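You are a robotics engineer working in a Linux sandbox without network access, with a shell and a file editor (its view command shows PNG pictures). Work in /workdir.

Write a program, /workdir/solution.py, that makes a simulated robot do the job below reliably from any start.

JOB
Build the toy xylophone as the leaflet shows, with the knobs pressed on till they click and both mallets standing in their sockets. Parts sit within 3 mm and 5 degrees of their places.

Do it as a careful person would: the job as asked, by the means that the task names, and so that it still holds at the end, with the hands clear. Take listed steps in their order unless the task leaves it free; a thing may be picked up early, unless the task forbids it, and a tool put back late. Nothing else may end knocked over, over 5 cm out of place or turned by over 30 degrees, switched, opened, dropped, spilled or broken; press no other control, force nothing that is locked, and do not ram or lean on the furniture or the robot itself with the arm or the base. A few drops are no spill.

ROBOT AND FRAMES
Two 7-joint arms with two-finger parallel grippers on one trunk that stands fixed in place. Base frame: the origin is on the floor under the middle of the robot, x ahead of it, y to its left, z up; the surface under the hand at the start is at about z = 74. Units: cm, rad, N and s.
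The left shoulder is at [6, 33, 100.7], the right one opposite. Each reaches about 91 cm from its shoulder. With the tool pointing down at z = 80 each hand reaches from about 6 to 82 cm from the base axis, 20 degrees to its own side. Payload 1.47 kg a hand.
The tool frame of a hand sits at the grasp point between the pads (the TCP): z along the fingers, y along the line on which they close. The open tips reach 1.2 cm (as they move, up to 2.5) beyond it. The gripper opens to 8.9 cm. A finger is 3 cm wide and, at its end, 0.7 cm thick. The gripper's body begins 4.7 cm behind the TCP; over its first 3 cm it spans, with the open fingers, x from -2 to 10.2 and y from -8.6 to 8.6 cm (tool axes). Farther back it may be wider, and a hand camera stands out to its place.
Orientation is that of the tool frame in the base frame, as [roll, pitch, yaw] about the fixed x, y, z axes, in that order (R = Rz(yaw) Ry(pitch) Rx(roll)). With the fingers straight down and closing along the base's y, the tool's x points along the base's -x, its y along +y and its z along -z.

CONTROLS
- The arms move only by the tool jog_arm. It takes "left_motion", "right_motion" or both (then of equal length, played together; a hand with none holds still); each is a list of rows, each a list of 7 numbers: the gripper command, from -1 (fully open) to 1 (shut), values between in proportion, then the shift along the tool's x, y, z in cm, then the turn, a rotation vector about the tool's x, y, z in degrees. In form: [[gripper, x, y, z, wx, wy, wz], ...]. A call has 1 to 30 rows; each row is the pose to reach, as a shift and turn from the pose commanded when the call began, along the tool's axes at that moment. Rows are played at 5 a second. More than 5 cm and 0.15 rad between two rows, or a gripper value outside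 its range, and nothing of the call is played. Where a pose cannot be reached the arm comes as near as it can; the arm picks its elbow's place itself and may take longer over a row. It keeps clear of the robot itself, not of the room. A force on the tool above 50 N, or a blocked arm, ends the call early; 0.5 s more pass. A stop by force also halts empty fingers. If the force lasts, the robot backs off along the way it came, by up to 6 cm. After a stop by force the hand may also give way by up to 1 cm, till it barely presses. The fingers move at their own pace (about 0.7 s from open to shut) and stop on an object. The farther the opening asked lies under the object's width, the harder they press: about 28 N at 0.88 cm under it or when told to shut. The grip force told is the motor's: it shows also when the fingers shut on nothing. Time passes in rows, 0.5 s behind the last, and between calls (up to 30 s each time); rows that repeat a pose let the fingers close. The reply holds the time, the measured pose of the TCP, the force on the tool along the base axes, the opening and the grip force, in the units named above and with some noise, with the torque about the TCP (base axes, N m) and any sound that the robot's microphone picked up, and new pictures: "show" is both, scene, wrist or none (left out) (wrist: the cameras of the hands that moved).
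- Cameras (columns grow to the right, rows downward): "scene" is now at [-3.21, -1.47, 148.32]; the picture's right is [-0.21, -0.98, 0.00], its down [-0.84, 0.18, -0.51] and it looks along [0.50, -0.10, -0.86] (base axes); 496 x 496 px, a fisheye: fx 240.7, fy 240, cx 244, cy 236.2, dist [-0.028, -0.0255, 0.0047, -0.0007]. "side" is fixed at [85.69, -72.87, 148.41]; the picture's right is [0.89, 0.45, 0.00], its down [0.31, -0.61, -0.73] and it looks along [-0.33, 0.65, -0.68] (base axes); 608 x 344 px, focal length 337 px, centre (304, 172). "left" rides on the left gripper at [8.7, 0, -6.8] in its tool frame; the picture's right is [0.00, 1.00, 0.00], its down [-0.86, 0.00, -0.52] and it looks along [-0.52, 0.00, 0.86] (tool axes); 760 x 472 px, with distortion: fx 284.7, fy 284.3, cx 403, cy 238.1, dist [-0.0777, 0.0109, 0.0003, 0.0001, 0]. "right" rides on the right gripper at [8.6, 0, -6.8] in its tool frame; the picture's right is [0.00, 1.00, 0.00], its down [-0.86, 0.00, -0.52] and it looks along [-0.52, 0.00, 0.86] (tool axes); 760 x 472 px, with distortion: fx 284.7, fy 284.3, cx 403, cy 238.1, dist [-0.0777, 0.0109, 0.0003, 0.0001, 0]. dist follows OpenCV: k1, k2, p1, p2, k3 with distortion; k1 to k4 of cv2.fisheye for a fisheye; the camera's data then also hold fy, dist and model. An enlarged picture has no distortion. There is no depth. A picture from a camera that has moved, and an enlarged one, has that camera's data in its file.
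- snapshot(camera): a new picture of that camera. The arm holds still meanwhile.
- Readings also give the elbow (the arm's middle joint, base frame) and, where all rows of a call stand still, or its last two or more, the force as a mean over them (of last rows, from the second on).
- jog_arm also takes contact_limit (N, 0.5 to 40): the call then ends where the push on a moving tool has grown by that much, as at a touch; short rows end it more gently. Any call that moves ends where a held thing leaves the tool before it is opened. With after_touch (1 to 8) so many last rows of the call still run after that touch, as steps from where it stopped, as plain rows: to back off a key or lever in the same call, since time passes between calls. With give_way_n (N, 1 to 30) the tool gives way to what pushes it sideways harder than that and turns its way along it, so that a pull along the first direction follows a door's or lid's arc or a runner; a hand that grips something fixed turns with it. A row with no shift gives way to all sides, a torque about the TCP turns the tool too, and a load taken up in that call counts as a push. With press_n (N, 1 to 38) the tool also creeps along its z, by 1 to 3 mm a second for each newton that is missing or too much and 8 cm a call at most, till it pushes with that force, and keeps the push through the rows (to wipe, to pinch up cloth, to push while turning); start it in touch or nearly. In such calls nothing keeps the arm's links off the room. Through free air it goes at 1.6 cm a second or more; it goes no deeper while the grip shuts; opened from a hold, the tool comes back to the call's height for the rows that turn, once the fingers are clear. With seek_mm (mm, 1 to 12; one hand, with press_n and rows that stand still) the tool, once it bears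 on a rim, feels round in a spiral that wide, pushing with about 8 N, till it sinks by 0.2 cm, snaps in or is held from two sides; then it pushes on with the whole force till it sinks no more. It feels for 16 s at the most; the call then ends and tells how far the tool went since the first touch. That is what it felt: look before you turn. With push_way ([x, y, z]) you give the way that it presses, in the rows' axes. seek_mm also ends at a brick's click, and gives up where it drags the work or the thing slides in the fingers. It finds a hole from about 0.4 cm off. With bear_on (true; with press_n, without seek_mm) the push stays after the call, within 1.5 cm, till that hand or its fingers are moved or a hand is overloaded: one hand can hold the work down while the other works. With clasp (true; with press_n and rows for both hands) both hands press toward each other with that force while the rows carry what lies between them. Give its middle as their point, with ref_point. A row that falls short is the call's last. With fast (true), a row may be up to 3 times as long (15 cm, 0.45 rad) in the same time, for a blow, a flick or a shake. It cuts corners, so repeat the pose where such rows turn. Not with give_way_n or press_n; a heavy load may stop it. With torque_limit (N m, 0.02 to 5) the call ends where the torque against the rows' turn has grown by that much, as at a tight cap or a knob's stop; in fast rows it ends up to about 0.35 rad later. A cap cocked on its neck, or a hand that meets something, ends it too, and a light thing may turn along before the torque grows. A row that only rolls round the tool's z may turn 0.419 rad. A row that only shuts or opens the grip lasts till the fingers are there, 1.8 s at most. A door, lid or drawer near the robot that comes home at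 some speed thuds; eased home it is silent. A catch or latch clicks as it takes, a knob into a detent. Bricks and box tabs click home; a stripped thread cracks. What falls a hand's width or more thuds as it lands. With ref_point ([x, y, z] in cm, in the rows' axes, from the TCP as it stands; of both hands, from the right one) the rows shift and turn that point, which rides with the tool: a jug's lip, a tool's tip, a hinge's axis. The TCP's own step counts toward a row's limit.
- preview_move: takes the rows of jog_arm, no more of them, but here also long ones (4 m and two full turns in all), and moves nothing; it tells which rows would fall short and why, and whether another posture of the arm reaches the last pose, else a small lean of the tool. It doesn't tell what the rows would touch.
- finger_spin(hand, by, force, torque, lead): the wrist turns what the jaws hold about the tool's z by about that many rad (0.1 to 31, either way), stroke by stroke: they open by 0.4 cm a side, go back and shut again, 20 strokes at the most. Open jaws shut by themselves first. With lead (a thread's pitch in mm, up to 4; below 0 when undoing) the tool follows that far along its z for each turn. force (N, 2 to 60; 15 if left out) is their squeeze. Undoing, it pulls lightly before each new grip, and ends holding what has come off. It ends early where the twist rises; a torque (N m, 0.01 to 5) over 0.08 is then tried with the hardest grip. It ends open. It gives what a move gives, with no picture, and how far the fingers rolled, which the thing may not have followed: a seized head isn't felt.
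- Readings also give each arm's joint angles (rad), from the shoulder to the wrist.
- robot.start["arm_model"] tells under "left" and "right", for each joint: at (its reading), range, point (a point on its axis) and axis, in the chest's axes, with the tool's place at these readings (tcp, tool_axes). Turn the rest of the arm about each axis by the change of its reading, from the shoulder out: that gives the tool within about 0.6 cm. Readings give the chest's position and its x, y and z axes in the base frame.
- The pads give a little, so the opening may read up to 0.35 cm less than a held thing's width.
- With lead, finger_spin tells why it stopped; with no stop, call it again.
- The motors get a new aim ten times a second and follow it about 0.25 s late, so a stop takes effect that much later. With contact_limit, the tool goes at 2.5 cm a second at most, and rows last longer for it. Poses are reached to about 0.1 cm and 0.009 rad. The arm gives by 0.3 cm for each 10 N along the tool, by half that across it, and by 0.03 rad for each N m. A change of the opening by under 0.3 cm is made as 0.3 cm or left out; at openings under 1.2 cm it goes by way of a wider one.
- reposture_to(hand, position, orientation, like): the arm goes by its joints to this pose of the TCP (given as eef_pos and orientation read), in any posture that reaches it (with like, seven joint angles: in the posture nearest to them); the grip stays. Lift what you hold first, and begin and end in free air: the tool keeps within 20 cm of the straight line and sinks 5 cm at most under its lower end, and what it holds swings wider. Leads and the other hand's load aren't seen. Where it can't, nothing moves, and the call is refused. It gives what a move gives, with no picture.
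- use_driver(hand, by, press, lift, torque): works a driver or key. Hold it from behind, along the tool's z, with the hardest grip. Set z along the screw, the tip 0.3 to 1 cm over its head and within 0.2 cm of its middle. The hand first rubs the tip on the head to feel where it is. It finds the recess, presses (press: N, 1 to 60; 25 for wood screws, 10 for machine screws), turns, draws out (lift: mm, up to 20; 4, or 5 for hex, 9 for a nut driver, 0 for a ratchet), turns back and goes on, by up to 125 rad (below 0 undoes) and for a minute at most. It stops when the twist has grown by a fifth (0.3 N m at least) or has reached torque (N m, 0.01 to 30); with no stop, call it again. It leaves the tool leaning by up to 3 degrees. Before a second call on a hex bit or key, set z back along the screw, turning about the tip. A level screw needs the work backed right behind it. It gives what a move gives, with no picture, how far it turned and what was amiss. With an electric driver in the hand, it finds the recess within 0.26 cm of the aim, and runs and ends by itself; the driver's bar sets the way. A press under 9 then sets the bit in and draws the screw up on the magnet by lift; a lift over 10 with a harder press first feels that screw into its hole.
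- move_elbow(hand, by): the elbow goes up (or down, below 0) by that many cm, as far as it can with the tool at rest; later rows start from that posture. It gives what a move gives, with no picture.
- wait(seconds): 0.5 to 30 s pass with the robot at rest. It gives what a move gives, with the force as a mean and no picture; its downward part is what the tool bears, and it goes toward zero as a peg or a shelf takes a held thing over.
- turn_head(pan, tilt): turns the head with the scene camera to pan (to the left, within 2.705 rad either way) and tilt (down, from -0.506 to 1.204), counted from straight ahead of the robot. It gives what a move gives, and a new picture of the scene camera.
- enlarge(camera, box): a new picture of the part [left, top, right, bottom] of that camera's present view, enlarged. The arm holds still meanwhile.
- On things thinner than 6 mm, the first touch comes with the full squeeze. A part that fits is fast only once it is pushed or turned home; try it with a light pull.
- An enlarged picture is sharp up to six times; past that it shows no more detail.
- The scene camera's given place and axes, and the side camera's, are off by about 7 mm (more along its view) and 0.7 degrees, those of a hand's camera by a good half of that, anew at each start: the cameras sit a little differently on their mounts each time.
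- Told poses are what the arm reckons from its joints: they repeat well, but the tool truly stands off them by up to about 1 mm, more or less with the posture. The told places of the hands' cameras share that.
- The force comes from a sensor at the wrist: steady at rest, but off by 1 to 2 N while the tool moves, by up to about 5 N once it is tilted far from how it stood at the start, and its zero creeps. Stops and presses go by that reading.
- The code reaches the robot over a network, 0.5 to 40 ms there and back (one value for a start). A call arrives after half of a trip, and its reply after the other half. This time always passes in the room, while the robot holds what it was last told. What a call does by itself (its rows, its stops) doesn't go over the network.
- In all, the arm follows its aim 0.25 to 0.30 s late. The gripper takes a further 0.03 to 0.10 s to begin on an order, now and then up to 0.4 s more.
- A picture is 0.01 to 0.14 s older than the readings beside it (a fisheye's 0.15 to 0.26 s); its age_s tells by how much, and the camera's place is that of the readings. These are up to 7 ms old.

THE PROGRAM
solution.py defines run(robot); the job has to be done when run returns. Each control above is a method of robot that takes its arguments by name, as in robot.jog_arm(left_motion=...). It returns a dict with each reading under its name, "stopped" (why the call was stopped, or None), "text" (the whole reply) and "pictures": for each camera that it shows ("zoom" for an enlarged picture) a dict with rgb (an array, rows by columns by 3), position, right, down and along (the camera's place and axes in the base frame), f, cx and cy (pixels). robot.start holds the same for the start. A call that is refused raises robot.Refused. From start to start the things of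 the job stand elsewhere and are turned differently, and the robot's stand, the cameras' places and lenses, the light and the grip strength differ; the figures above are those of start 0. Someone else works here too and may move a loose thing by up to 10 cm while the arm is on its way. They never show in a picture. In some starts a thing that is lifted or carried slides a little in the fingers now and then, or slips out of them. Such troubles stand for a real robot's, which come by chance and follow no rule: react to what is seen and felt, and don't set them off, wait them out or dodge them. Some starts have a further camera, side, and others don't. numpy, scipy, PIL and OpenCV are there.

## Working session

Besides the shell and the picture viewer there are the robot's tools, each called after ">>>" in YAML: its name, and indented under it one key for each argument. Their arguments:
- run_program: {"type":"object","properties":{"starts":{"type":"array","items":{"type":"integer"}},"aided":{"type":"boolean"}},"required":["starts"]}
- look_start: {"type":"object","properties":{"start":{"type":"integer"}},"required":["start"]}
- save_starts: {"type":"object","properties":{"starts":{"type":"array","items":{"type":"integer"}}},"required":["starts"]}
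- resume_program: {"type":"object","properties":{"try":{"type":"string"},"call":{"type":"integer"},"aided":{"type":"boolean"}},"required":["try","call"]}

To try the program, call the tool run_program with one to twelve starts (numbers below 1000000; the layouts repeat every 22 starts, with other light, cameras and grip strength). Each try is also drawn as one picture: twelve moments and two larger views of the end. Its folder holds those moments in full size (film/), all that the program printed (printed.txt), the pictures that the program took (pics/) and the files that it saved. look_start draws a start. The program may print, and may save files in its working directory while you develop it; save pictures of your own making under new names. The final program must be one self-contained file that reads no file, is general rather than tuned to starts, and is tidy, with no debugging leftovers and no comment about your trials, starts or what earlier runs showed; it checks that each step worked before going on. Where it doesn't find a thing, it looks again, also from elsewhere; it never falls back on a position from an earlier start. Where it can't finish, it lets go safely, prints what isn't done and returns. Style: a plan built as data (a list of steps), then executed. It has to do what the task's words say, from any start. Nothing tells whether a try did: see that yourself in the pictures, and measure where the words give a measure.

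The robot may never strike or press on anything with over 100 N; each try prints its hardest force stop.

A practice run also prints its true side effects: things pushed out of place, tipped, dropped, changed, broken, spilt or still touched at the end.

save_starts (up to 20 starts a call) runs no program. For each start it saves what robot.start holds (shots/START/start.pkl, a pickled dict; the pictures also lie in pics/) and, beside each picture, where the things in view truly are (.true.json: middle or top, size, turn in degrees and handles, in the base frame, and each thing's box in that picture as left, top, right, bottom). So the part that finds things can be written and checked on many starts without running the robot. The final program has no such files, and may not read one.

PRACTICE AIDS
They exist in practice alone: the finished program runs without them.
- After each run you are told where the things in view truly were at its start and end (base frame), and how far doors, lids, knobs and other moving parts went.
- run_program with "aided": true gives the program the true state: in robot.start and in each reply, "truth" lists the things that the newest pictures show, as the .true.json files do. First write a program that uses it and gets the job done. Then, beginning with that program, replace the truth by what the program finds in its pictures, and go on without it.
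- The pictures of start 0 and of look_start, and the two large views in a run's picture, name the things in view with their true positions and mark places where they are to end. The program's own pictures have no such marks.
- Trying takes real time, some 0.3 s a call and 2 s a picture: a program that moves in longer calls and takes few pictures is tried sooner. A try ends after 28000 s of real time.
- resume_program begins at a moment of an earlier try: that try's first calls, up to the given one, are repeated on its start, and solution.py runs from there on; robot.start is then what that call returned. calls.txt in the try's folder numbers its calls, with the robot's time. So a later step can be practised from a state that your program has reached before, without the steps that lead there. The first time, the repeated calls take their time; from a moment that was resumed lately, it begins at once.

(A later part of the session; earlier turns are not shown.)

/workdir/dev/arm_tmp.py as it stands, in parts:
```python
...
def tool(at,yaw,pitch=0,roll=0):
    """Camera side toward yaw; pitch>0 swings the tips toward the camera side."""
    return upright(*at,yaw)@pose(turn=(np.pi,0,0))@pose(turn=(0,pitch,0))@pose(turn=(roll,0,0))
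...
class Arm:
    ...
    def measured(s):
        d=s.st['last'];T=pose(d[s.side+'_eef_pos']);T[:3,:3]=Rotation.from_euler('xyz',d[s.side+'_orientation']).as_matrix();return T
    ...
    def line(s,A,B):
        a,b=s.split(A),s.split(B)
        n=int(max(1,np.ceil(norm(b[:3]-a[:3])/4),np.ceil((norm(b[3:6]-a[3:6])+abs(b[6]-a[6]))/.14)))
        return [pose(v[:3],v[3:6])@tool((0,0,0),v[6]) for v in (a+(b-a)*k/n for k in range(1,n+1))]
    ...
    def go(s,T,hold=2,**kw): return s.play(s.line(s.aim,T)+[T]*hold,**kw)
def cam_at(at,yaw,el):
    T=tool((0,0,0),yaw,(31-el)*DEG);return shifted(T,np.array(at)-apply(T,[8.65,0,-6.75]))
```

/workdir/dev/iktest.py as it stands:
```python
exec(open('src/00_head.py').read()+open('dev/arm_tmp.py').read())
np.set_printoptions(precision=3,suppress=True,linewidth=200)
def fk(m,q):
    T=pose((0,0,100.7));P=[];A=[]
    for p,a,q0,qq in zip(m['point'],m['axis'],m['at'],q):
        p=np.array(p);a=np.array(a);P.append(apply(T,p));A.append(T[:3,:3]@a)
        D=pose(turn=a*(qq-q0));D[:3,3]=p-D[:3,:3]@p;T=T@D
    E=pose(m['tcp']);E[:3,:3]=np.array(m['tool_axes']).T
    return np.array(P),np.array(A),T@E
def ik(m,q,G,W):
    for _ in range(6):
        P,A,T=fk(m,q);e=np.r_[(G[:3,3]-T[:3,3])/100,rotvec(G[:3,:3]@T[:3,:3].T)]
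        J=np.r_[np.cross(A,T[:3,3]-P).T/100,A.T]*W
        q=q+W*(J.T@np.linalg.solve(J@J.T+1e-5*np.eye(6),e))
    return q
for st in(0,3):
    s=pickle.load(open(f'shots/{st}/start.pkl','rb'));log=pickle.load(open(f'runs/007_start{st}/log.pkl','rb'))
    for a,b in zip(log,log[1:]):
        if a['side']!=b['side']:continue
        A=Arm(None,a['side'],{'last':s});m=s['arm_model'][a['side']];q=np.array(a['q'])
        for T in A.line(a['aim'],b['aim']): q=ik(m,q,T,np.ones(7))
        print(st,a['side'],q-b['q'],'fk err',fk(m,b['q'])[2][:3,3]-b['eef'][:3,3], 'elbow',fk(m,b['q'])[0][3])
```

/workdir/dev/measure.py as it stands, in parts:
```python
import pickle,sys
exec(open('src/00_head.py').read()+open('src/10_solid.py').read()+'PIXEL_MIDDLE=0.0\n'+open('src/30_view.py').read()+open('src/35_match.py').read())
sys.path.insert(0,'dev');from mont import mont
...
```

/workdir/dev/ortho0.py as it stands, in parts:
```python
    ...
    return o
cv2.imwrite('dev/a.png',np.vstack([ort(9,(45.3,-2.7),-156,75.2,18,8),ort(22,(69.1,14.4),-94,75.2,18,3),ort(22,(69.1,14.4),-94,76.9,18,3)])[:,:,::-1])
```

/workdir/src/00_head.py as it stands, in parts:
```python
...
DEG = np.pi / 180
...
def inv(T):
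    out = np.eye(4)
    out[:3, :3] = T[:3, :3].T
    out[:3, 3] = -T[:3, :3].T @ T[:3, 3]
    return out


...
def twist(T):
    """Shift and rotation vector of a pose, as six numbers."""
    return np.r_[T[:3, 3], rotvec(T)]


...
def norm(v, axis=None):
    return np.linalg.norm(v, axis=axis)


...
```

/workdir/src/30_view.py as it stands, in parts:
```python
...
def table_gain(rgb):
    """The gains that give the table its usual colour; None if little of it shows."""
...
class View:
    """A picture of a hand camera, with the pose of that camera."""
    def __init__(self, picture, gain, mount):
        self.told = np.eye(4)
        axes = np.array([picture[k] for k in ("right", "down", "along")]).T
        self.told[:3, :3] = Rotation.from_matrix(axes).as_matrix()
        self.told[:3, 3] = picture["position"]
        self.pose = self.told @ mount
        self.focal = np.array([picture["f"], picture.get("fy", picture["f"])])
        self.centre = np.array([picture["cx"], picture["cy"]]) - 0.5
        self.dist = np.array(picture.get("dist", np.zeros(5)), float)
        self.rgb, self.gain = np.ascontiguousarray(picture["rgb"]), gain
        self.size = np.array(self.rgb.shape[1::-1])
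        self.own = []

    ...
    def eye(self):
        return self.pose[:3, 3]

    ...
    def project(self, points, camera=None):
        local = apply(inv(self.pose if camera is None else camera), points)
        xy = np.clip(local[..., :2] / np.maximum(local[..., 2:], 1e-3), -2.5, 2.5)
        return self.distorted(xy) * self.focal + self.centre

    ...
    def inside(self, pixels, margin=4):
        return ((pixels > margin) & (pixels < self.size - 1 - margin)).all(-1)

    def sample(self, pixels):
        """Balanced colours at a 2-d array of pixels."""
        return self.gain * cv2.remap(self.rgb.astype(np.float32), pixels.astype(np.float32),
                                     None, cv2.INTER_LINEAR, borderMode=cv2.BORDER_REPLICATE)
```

```bash
cd /workdir; cat > dev/ortho1.py <<'E'
import pickle,sys
exec(open('src/00_head.py').read()+open('src/10_solid.py').read()+open('src/30_view.py').read())
res=.25
gy,gx=np.meshgrid(np.arange(85,-95,-res),np.arange(115,10,-res));G=np.stack([gx,gy,gx*0+74],-1)
out=[]
for st in map(int,sys.argv[2:]):
    log=pickle.load(open(f'runs/{sys.argv[1]}_start{st}/log.pkl','rb'))
    best=np.full(gx.shape,1e9);img=np.zeros(gx.shape+(3,),np.float32)
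    for l in log:
        if l['pic']['position'][2]<108:continue
        v=View(l['pic'],table_gain(l['pic']['rgb']),np.eye(4));uv=v.project(G)
        ok=v.inside(uv)&(uv[...,1]<430)&~((uv[...,1]>280)&(abs(abs(uv[...,0]-403)-165)<75+(uv[...,1]-280)*.6))
        d=np.where(ok,norm(G-v.eye,2),1e9);m=d<best;img[m]=v.sample(uv)[m];best[m]=d[m]
    img=img.clip(0,255).astype(np.uint8)
    for y in range(-80,81,20):cv2.line(img,(int((85-y)/res),0),(int((85-y)/res),420),(255,255,0),1);cv2.putText(img,str(y),(int((85-y)/res),415),0,.4,(255,0,0))
    for x in range(20,111,20):cv2.line(img,(0,int((115-x)/res)),(720,int((115-x)/res)),(255,255,0),1);cv2.putText(img,str(x),(0,int((115-x)/res)),0,.4,(255,0,0))
    cv2.putText(img,str(st),(680,30),0,.9,(255,0,0),2);out.append(img)
cv2.imwrite('dev/a.png',np.vstack([np.hstack(out[i:i+2]) for i in range(0,len(out),2)])[:,:,::-1])
E
python3 dev/ortho1.py 008 0 2 6 7 9 10; cat >> dev/iktest.py <<'E'
print()
m=s['arm_model']['left']
for q in([0.71,-0.862,-0.499,2.649,-0.733,0.935,0.829],[0.932,-0.429,-0.724,2.372,-0.539,0.749,0.908],[0.613,-0.497,-0.613,2.438,-0.459,0.632,0.333]):
    P,A,T=fk(m,q);print(P[[2,3,5]].ravel(),A[3],A[4],T[:3,3])
E
python3 dev/iktest.py | tail -3
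```

```text
[-10.865  47.504 119.768  -6.952  47.454 123.268  25.47   34.106 121.365] [ 0.336  0.869 -0.363] [-0.86   0.441  0.258] [ 42.4    31.297 102.065]
[ -1.263  42.79  127.342   3.661  41.991 128.979  35.996  31.103 120.681] [ 0.242  0.93  -0.276] [-0.831  0.346  0.436] [ 51.882  27.24  100.688]
[ -5.425  41.043 126.452  -0.6    41.341 128.501  33.424  37.144 120.903] [ 0.057  0.96  -0.274] [-0.892  0.172  0.418] [ 52.013  34.853 103.12 ]
```

View /workdir/dev/a.png

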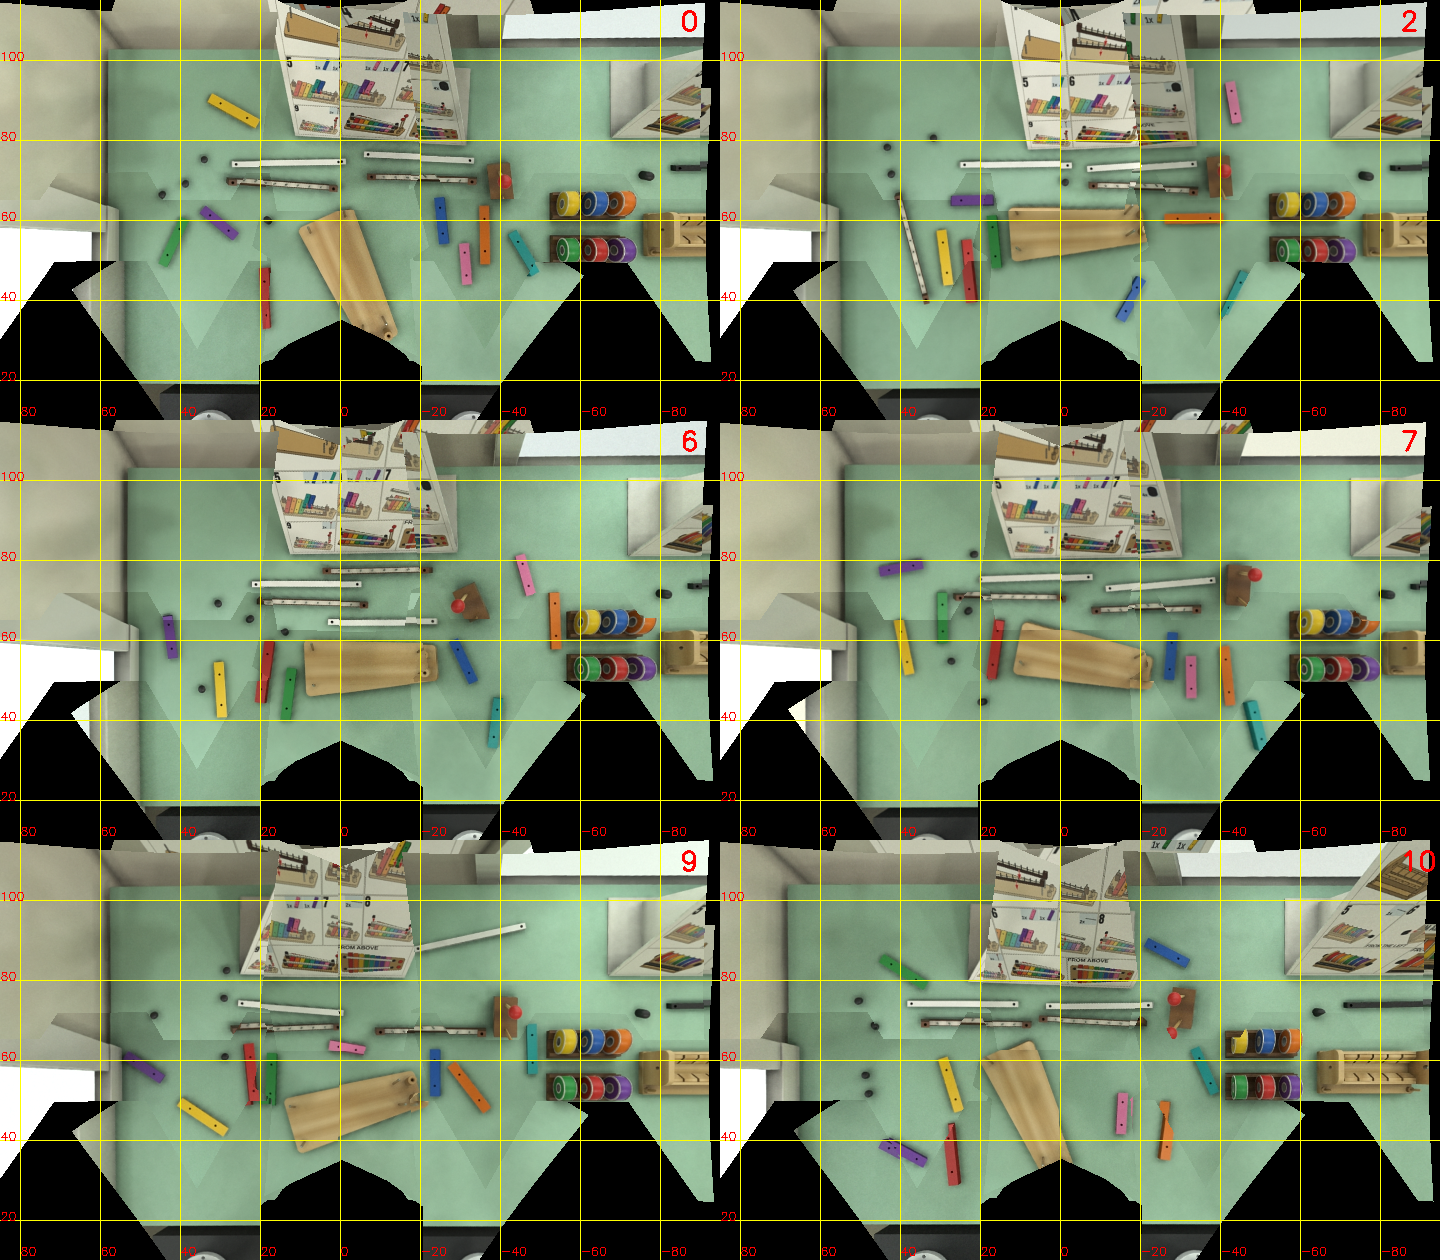

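```bash
cd /workdir
cat src/00_head.py dev/arm_tmp.py > solution.py; cat >> solution.py <<'E'
def run(robot):
    st={'last':robot.start};L=Arm(robot,'left',st);R=Arm(robot,'right',st);log=[]
    def rep(A,T,like):
        t=st['last']['time_s']
        o=robot.reposture_to(hand=A.side,position=list(T[:3,3]),orientation=list(Rotation.from_matrix(T[:3,:3]).as_euler('xyz')),like=like);st['last']=o
        print('rep',round(o['time_s']-t,1),o['stopped'],o[A.side+'_joint angles'],twist(inv(T)@A.measured()).round(3),[k for k in o if not k.startswith(('left_','right_'))]);A.aim=T
    rep(L,tool((31,33,100),0),[0,-.5,0,2.5,0,1.1,0])
    rep(R,tool((31,-40,100),0),[0,-.5,0,2.5,0,1.1,0])
    for x in(77.4,77.8,78.1,78.4,78.7):
        print(x,robot.preview_move(left_motion=[[-1,*twist(inv(L.aim)@tool((x,33,76),0))]])['text'])
    L.go(tool((55,10,92),0))
    R.go(cam_at((55,-26,100),-90*DEG,85))
    def shot(tag):
        o=robot.snapshot(camera='right');log.append((tag,o['pictures']['right'],L.measured(),st['last']['left_finger_gap'],st['last']['left_joint angles']))
        o=robot.enlarge(camera='right',box=[250,60,560,330]);log.append((tag,o['pictures']['zoom'],L.measured(),st['last']['left_finger_gap'],st['last']['left_joint angles']))
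    L.grip=.45;L.go(tool((55,10,92),0),4);shot('side')
    for g in(.45,-1,0,1):
        L.grip=g;L.go(tool((55,10,92),90*DEG),5);shot('front')
    R.go(tool((40,-35,100),0))
    L.grip=1
    for pitch in (0,30):
        L.go(tool((45,30,90),0,pitch*DEG));L.go(tool((45,30,78),0,pitch*DEG))
        o=L.go(tool((45,30,75),0,pitch*DEG),0,contact_limit=3);print(o['stopped'],o['left_eef_pos'],o['left_contact_force'])
        o=robot.wait(seconds=.5);st['last']=o;print(o['left_eef_pos'],o['left_contact_force'],o['left_finger_gap'])
        L.go(tool((45,30,80),0,pitch*DEG))
    print(o['text'])
    pickle.dump(log,open('log.pkl','wb'))
E
```

```text
(no output)
```

>>> run_program:
  starts: [0]

```text
start 0: the program ran to its end; ended at 48 s after 35 calls; force stops 0; side effects: none; picture: runs/009_start0/film.png
truly, at the start (base frame, cm): xylophone base middle [45.3, -2.7, 77.2], turned -156.0 degrees; brown rail middle [69.1, 14.4, 75.5], turned -94.0 degrees; brown rail middle [70.7, -19.7, 75.5], turned -91.0 degrees; red bar middle [40.5, 18.9, 74.5], turned -86.0 degrees; orange bar middle [56.5, -35.4, 74.5], turned -89.0 degrees; yellow bar middle [87.5, 26.6, 74.5], turned -29.0 degrees; green bar middle [54.7, 41.5, 74.5], turned 65.0 degrees; teal bar middle [52.0, -45.2, 74.5], turned -59.0 degrees; blue bar middle [60.0, -24.8, 74.5], turned -84.0 degrees; purple bar middle [59.4, 30.1, 74.5], turned 141.0 degrees; pink bar middle [49.4, -30.7, 74.5], turned -86.0 degrees; white keeper strip middle [74.4, 13.1, 74.5], turned -89.0 degrees; white keeper strip middle [75.8, -19.0, 74.5], turned -93.0 degrees; mallet middle [67.4, -39.3, 82.0], turned 97.0 degrees; mallet middle [72.9, -38.7, 82.0], turned 97.0 degrees; black knob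 middle [59.9, 18.0, 74.8], turned 140.0 degrees
truly, at the end (base frame, cm): xylophone base middle [45.3, -2.7, 77.2], turned -156.0 degrees; brown rail middle [69.1, 14.4, 75.5], turned -94.0 degrees; brown rail middle [70.7, -19.7, 75.5], turned -91.0 degrees; red bar middle [40.5, 18.9, 74.5], turned -86.0 degrees; orange bar middle [56.5, -35.4, 74.5], turned -89.0 degrees; yellow bar middle [87.5, 26.6, 74.5], turned -29.0 degrees; green bar middle [54.7, 41.5, 74.5], turned 65.0 degrees; teal bar middle [52.0, -45.2, 74.5], turned -59.0 degrees; blue bar middle [60.0, -24.8, 74.5], turned -84.0 degrees; purple bar middle [59.4, 30.1, 74.5], turned 141.0 degrees; pink bar middle [49.4, -30.7, 74.5], turned -86.0 degrees; white keeper strip middle [74.4, 13.1, 74.5], turned -89.0 degrees; white keeper strip middle [75.8, -19.0, 74.5], turned -93.0 degrees; mallet middle [67.4, -39.3, 82.0], turned 97.0 degrees; mallet middle [72.9, -38.7, 82.0], turned 97.0 degrees; black knob middle [59.9, 18.0, 74.8], turned 140.0 degrees
rep 3.7 None [-0.003, -0.82, 0.002, 2.611, 0.002, 1.347, -0.002] [-0.04  -0.03   0.03  -0.001  0.003 -0.002] ['stopped', 'text', 'time_s', 'chest position', 'chest axes', 'head pan, tilt', 'pictures']
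rep 3.2 None [-0.272, -0.777, -0.003, 2.588, 0.002, 1.328, -0.274] [-0.02   0.02   0.04   0.004  0.002 -0.   ] ['stopped', 'text', 'time_s', 'chest position', 'chest axes', 'head pan, tilt', 'pictures']
77.4 every row is in reach
77.8 every row is in reach
78.1 every row is in reach
78.4 every row is in reach
78.7 every row is in reach
off left 1.38 0.003 stopped in row 1 (left hand): the force on the tool changed by as much as was asked; the commanded pose now lies on the row's line, as far along as the tool got [] [0.103, 0.162, -0.026, 2.539, 0.01, 0.438, 0.07]
stopped in row 1 (left hand): the force on the tool changed by as much as was asked; the commanded pose now lies on the row's line, as far along as the tool got [45.0, 30.04, 76.38] [-1.1, -0.1, 2.7]
[44.99, 30.04, 76.38] [-0.2, 0.0, 0.6] 0.0
off left 1.83 0.007 stopped in row 1 (left hand): the force on the tool changed by as much as was asked; the commanded pose now lies on the row's line, as far along as the tool got [] [-0.59, 0.318, 0.853, 2.852, 0.639, -0.555, -0.482]
stopped in row 1 (left hand): the force on the tool changed by as much as was asked; the commanded pose now lies on the row's line, as far along as the tool got [44.91, 29.9, 76.83] [-1.7, -0.2, 2.1]
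[44.95, 29.93, 76.84] [-0.8, 0.0, 0.7] 0.0
time_s: 46.4
left_eef_pos: [44.95, 29.93, 76.84]
left_orientation: [3.138, -0.523, -0.002]
left_contact_force: [-0.8, 0.0, 0.7]
left_mean force: [-0.96, -0.12, 0.99]
left_wrist_torque: [0.02, -0.05, 0.0]
left_finger_gap: 0.0
left_finger_force: 20.4
left_joint angles: [-0.59, 0.319, 0.852, 2.852, 0.637, -0.557, -0.48]
left_elbow: [18.6, 36.69, 127.41]
right_eef_pos: [40.03, -34.95, 99.96]
right_orientation: [3.138, -0.002, -0.002]
right_contact_force: [0.1, -0.1, 0.0]
right_mean force: [0.01, -0.17, 0.0]
right_wrist_torque: [0.02, 0.03, 0.01]
right_finger_gap: 8.88
right_finger_force: 0.0
right_joint angles: [-0.195, -0.466, 0.119, 2.388, 0.054, 1.216, -0.106]
right_elbow: [-2.21, -30.7, 129.2]
chest position: [0.01, -0.01, 100.69]
chest axes: [[1.0, 0.0, 0.0], [0.0, 1.0, 0.0], [0.0, 0.0, 1.0]]
head pan, tilt: [-0.208, 1.038]
```

```bash
cd /workdir && ls -la . src dev runs
```

```text
.:
total 44
drwxr-xr-x  8 agent agent 4096 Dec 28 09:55 .
drwxr-xr-x 22 root  root  4096 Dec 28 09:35 ..
drwxr-xr-x  2 agent agent 4096 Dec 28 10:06 dev
drwxr-xr-x  2 agent agent 4096 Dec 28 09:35 pics
drwxr-xr-x 20 agent agent 4096 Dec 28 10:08 runs
drwxr-xr-x 24 agent agent 4096 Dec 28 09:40 shots
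-rw-r--r--  1 agent agent 5547 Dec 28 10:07 solution.py
drwxr-xr-x  2 agent agent 4096 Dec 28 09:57 src
drwxr-xr-x  3 agent agent 4096 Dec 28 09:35 start0

dev:
total 8820
drwxr-xr-x 2 agent agent    4096 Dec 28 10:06 .
drwxr-xr-x 8 agent agent    4096 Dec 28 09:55 ..
-rw-r--r-- 1 agent agent 2224561 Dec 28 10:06 a.png
-rw-r--r-- 1 agent agent    1880 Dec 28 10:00 arm_tmp.py
-rw-r--r-- 1 agent agent 2291977 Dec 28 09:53 b.png
-rw-r--r-- 1 agent agent    3782 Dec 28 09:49 ba1.py
-rw-r--r-- 1 agent agent    1423 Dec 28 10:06 iktest.py
-rw-r--r-- 1 agent agent     892 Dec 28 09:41 lib0.py
-rw-r--r-- 1 agent agent    7364 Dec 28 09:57 measure.py
-rw-r--r-- 1 agent agent     614 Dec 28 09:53 mont.py
-rw-r--r-- 1 agent agent    1228 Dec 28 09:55 ortho0.py
-rw-r--r-- 1 agent agent    1279 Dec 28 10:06 ortho1.py
-rw-r--r-- 1 agent agent     413 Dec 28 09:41 sheet.py
-rw-r--r-- 1 agent agent 2419577 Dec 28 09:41 sheet0.png
-rw-r--r-- 1 agent agent 2036144 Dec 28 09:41 sheet1.png

runs:
total 80
drwxr-xr-x 20 agent agent 4096 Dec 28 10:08 .
drwxr-xr-x  8 agent agent 4096 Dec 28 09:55 ..
drwxr-xr-x  4 agent agent 4096 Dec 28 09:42 003_start0
drwxr-xr-x  4 agent agent 4096 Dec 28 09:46 004_start0
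drwxr-xr-x  4 agent agent 4096 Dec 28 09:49 005_start0
drwxr-xr-x  4 agent agent 4096 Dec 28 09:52 006_start0
drwxr-xr-x  4 agent agent 4096 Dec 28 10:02 007_start0
drwxr-xr-x  4 agent agent 4096 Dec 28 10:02 007_start3
drwxr-xr-x  4 agent agent 4096 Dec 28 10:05 008_start0
drwxr-xr-x  4 agent agent 4096 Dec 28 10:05 008_start1
drwxr-xr-x  4 agent agent 4096 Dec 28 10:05 008_start10
drwxr-xr-x  4 agent agent 4096 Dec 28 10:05 008_start2
drwxr-xr-x  4 agent agent 4096 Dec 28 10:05 008_start3
drwxr-xr-x  4 agent agent 4096 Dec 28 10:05 008_start4
drwxr-xr-x  4 agent agent 4096 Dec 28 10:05 008_start5
drwxr-xr-x  4 agent agent 4096 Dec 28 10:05 008_start6
drwxr-xr-x  4 agent agent 4096 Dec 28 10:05 008_start7
drwxr-xr-x  4 agent agent 4096 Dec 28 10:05 008_start8
drwxr-xr-x  4 agent agent 4096 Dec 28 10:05 008_start9
drwxr-xr-x  4 agent agent 4096 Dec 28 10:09 009_start0

src:
total 28
drwxr-xr-x 2 agent agent 4096 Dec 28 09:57 .
drwxr-xr-x 8 agent agent 4096 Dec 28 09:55 ..
-rw-r--r-- 1 agent agent 1871 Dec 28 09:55 00_head.py
-rw-r--r-- 1 agent agent 2941 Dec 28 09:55 10_solid.py
-rw-r--r-- 1 agent agent 3766 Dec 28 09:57 30_view.py
-rw-r--r-- 1 agent agent 4312 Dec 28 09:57 35_match.py
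```

```bash
cd /workdir && cat src/00_head.py src/10_solid.py src/30_view.py src/35_match.py
```

```text
"""Builds the toy xylophone of the leaflet: rails, bars, keeper strips, knobs, mallets.

Lengths are in cm and angles in rad. A pose is a 4 x 4 matrix. The parts are found by
fitting their outlines to the pictures of the hand cameras, which are calibrated first.
"""
import itertools
from dataclasses import dataclass, field

import cv2
import numpy as np
from scipy.spatial import ConvexHull
from scipy.spatial.transform import Rotation

TABLE_Z = 74.0
UP = np.array([0.0, 0.0, 1.0])
DEG = np.pi / 180


# ---------------------------------------------------------------- poses

def pose(at=(0, 0, 0), turn=(0, 0, 0)):
    """The pose with this place and this rotation vector."""
    T = np.eye(4)
    T[:3, :3] = cv2.Rodrigues(np.array(turn, float))[0]
    T[:3, 3] = at
    return T


def upright(x, y, z, yaw=0.0):
    return pose((x, y, z), (0, 0, yaw))


def inv(T):
    out = np.eye(4)
    out[:3, :3] = T[:3, :3].T
    out[:3, 3] = -T[:3, :3].T @ T[:3, 3]
    return out


def apply(T, points):
    return np.asarray(points, float) @ T[:3, :3].T + T[:3, 3]


def rotvec(R):
    return Rotation.from_matrix(R[:3, :3]).as_rotvec()


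def twist(T):
    """Shift and rotation vector of a pose, as six numbers."""
    return np.r_[T[:3, 3], rotvec(T)]


def shifted(T, by):
    """T moved along the base axes."""
    return pose(by) @ T


def yaw_of(T):
    return np.arctan2(T[1, 0], T[0, 0])


def norm(v, axis=None):
    return np.linalg.norm(v, axis=axis)


def unit(v):
    return v / np.maximum(np.linalg.norm(v, axis=-1, keepdims=True), 1e-12)


def blend(A, B, s):
    """The pose at the share s of the way from A to B."""
    T = A @ pose(turn=s * rotvec(inv(A) @ B))
    T[:3, 3] = (1 - s) * A[:3, 3] + s * B[:3, 3]
    return T


def apart(A, B):
    """Distance and angle between two poses."""
    return norm(A[:3, 3] - B[:3, 3]), norm(rotvec(inv(A) @ B))


# ---------------------------------------------------------------- solids

class Solid:
    """A convex body of one material."""

    def __init__(self, material, points):
        hull = ConvexHull(points)
        self.material, self.points = material, np.asarray(points, float)
        self.planes = np.unique(hull.equations.round(6), axis=0)
        self.centre = (self.points.min(0) + self.points.max(0)) / 2
        self.radius = norm(self.points - self.centre, 1).max()
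        face, corner = np.nonzero(hull.neighbors > np.arange(len(hull.neighbors))[:, None])
        ends = np.stack([hull.simplices[face, (corner + k) % 3] for k in (1, 2)], 1)
        sides = hull.equations[np.stack([face, hull.neighbors[face, corner]], 1)]
        crease = norm(sides[:, 0] - sides[:, 1], 1) > 1e-5
        self.edges, self.sides = self.points[ends[crease]], sides[crease]

    def outline(self, eye):
        """The edges that form the outline, as seen from a point."""
        facing = self.sides[..., :3] @ eye + self.sides[..., 3] > 0
        return self.edges[facing[:, 0] != facing[:, 1]]

    def hit(self, eye, rays):
        """How far each unit ray from the eye runs till it enters the body."""
        depth = np.full(len(rays), np.inf)
        to_centre = self.centre - eye
        near = np.nonzero(to_centre @ to_centre - (rays @ to_centre) ** 2 < self.radius ** 2)[0]
        if len(near):
            slope = rays[near] @ self.planes[:, :3].T
            slope[np.abs(slope) < 1e-9] = 1e-9
            t = -(self.planes[:, :3] @ eye + self.planes[:, 3]) / slope
            enter = np.where(slope < 0, t, 0).max(1)
            leave = np.where(slope > 0, t, np.inf).min(1)
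            depth[near] = np.where(enter < leave, enter, np.inf)
        return depth

    def distance(self, points):
        """A lower bound for the distance of each point from the body, below 0 inside."""
        return (points @ self.planes[:, :3].T + self.planes[:, 3]).max(-1)


def box(material, xs, ys, zs):
    return Solid(material, list(itertools.product(xs, ys, zs)))


def lathe(material, x, y, profile, sides=24):
    """A turned body round an upright axis; the profile lists (radius, height)."""
    a = np.arange(sides) * 2 * np.pi / sides
    grow = 2 / (1 + np.cos(np.pi / sides))
    return Solid(material, [(x + grow * r * c, y + grow * r * s, z)
                            for r, z in profile for c, s in zip(np.cos(a), np.sin(a))])


def cast(scene, eye, rays):
    """Depth and material of what each ray meets first; a scene lists (pose, solids)."""
    depth, material = np.full(len(rays), np.inf), np.full(len(rays), "table", "U8")
    for T, solids in scene:
        own_eye, own_rays = apply(inv(T), eye), rays @ T[:3, :3]
        for solid in solids:
            t = solid.hit(own_eye, own_rays)
            nearer = t < depth
            depth[nearer], material[nearer] = t[nearer], solid.material
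    return depth, material


# ---------------------------------------------------------------- pictures

COLOURS = {
    "table": (135, 168, 138), "wood": (178, 146, 96), "brown": (72, 50, 38),
    "white": (190, 190, 176), "steel": (122, 128, 112), "black": (36, 39, 37),
    "bore": (48, 32, 16), "red": (160, 52, 45), "orange": (203, 115, 55),
    "yellow": (185, 156, 36), "green": (44, 119, 55), "teal": (52, 147, 137),
    "blue": (52, 88, 150), "purple": (94, 61, 122), "pink": (199, 118, 147),
}


def hue_space(rgb):
    """Two colour ratios and a damped brightness, so that shade matters little."""
    r, g, b = np.moveaxis(np.log(np.maximum(np.asarray(rgb, np.float32), 0) + 8), -1, 0)
    return np.stack([r - g, b - g, 0.13 * (r + g + b)], -1)


HUES = {name: hue_space(rgb) for name, rgb in COLOURS.items()}


def unlike(hues, wanted):
    """How far hues lie from a material's, allowing for shade and some shine."""
    off = hues - wanted
    light = off[..., 2] - np.clip(off[..., 2], -0.2, 0.06)
    return np.sqrt(off[..., 0] ** 2 + off[..., 1] ** 2 + 1.5 * light ** 2)


def table_gain(rgb):
    """The gains that give the table its usual colour; None if little of it shows."""
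    pixels = rgb[::6, ::6].reshape(-1, 3).astype(np.float32)
    gain = np.ones(3, np.float32)
    for width in (0.2, 0.1):
        table = norm(hue_space(pixels * gain) - HUES["table"], 1) < width
        if table.mean() < 0.1:
            return None
        gain = np.float32(COLOURS["table"] / np.median(pixels[table], 0))
    return gain


class View:
    """A picture of a hand camera, with the pose of that camera."""

    def __init__(self, picture, gain, mount):
        self.told = np.eye(4)
        axes = np.array([picture[k] for k in ("right", "down", "along")]).T
        self.told[:3, :3] = Rotation.from_matrix(axes).as_matrix()
        self.told[:3, 3] = picture["position"]
        self.pose = self.told @ mount
        self.focal = np.array([picture["f"], picture.get("fy", picture["f"])])
        self.centre = np.array([picture["cx"], picture["cy"]]) - 0.5
        self.dist = np.array(picture.get("dist", np.zeros(5)), float)
        self.rgb, self.gain = np.ascontiguousarray(picture["rgb"]), gain
        self.size = np.array(self.rgb.shape[1::-1])
        self.own = []

    @property
    def eye(self):
        return self.pose[:3, 3]

    def distorted(self, xy):
        k1, k2, p1, p2, k3 = self.dist
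        x, y = xy[..., 0], xy[..., 1]
        r = x * x + y * y
        s = 1 + r * (k1 + r * (k2 + r * k3))
        return np.stack([x * s + 2 * p1 * x * y + p2 * (r + 2 * x * x),
                         y * s + 2 * p2 * x * y + p1 * (r + 2 * y * y)], -1)

    def project(self, points, camera=None):
        local = apply(inv(self.pose if camera is None else camera), points)
        xy = np.clip(local[..., :2] / np.maximum(local[..., 2:], 1e-3), -2.5, 2.5)
        return self.distorted(xy) * self.focal + self.centre

    def rays(self, pixels):
        seen = (np.asarray(pixels, float) - self.centre) / self.focal
        xy = seen.copy()
        for _ in range(8):
            xy += seen - self.distorted(xy)
        return unit(np.concatenate([xy, np.ones_like(xy[..., :1])], -1)) @ self.pose[:3, :3].T

    def on_plane(self, pixels, z):
        rays = self.rays(pixels)
        return self.eye + rays * (z - self.eye[2]) / np.minimum(rays[..., 2:], -1e-3)

    def inside(self, pixels, margin=4):
        return ((pixels > margin) & (pixels < self.size - 1 - margin)).all(-1)

    def sample(self, pixels):
        """Balanced colours at a 2-d array of pixels."""
        return self.gain * cv2.remap(self.rgb.astype(np.float32), pixels.astype(np.float32),
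                                     None, cv2.INTER_LINEAR, borderMode=cv2.BORDER_REPLICATE)


# ---------------------------------------------------------------- fitting outlines

@dataclass
class Matches:
    """Points on the outline of a part, and where a picture shows that outline."""
    view: View
    points: np.ndarray
    normals: np.ndarray
    pixels: np.ndarray
    weights: np.ndarray
    expected: int

    def errors(self, T, camera=None):
        return ((self.view.project(apply(T, self.points), camera) - self.pixels) * self.normals).sum(1)


def outline_points(view, T, solids, spacing):
    """Evenly spread points on the outlines, with their directions and materials."""
    eye = apply(inv(T), view.eye)
    points, tangents, materials = [], [], []
    for solid in solids:
        edges = solid.outline(eye)
        lengths = norm(unit(edges[:, 1] - eye) - unit(edges[:, 0] - eye), 1) * view.focal[0]
        ends = np.cumsum(lengths)
        along = np.arange(spacing / 2, lengths.sum(), spacing)
        k = np.minimum(np.searchsorted(ends, along), len(ends) - 1)
        share = (ends[k] - along) / lengths[k]
        points.append(edges[k, 1] + share[:, None] * (edges[k, 0] - edges[k, 1]))
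        tangents.append(unit(edges[k, 1] - edges[k, 0]))
        materials += [solid.material] * len(k)
    return np.concatenate(points), np.concatenate(tangents), np.array(materials, "U8")


def clear_outline(view, T, solids, scene, spacing):
    """The outline points that show between two materials, with their outward normals."""
    points, tangents, own = outline_points(view, T, solids, spacing)
    world = apply(T, points)
    pixels = view.project(world)
    step = unit(view.project(apply(T, points + 0.01 * tangents)) - pixels)
    normals = step[:, ::-1] * (1, -1)
    keep = view.inside(pixels) & ((world - view.eye) @ view.pose[:3, 2] > 2)
    points, own, world, pixels, normals = (a[keep] for a in (points, own, world, pixels, normals))
    offsets = np.array([0, -2.6, -0.8, 0.8, 2.6])
    rays = view.rays(pixels + offsets[:, None, None] * normals)
    depth, seen = cast([(T, solids)] + scene + view.own, view.eye, rays.reshape(-1, 3))
    depth, seen = depth.reshape(5, -1), seen.reshape(5, -1)
    flip = seen[3] == own
    other = np.where(flip, seen[2], seen[3])
    keep = ((depth[0] > norm(world - view.eye, 1) - 0.15) & (seen[1] == seen[2]) & (seen[3] == seen[4])
            & ((seen[2] == own) != flip) & np.isin(other, list(HUES)))
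    normals = np.where(flip[:, None], -normals, normals)
    return points[keep], pixels[keep], normals[keep], own[keep], other[keep]


def match(view, T, solids, scene, reach, spacing=4.0):
    """Looks for the outline of a part within `reach` pixels of where the pose T puts it."""
    points, pixels, normals, own, other = clear_outline(view, T, solids, scene, spacing)
    if not len(points):
        return Matches(view, points, normals, pixels, np.zeros(0), 0)
    pad = 6
    s = np.arange(-2 * int(reach) - pad, 2 * int(reach) + pad + 1) / 2
    line = pixels[:, None] + s[:, None] * normals[:, None]
    beside = normals[:, None, ::-1] * (1, -1)
    profile = sum(view.sample(line + k * beside) for k in (-1, 0, 1)) / 3
    hues = hue_space(profile)
    from_own, from_other = (unlike(hues, np.array([HUES[m] for m in side])[:, None])
                            for side in (own, other))
    likeness = (from_other + 0.03) / (from_own + from_other + 0.06)
    at = np.arange(pad, len(s) - pad)
    drop = sum(likeness[:, at - k] - likeness[:, at + k] for k in (1, 2, 3, 4)) / 4
    score = drop * np.exp(-(from_own[:, at - 4] / 0.6) ** 2) * (1 - 0.3 * (s[at] / (reach + 1)) ** 2)
    best = score.argmax(1)
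    rows = np.arange(len(points))[:, None]
    window = profile[rows, at[best][:, None] + np.arange(-pad, pad + 1)]
    inner, outer = window[:, 1:3].mean(1), window[:, -3:-1].mean(1)
    contrast = norm(inner - outer, 1)
    share = ((window[:, 3:-3] - outer[:, None]) * (inner - outer)[:, None]).sum(2)
    share = np.clip(share / np.maximum(contrast, 1)[:, None] ** 2, -0.1, 1.1)
    found = s[at[best]] + (share - 0.5).sum(1) / 2
    good = (score.max(1) > 0.13) & (contrast > 14)
    weights = np.clip(contrast / 50, 0, 1) * np.where(own == "steel", 0.5, 1)
    return Matches(view, points[good], normals[good], (pixels + found[:, None] * normals)[good],
                   weights[good], len(points))
```

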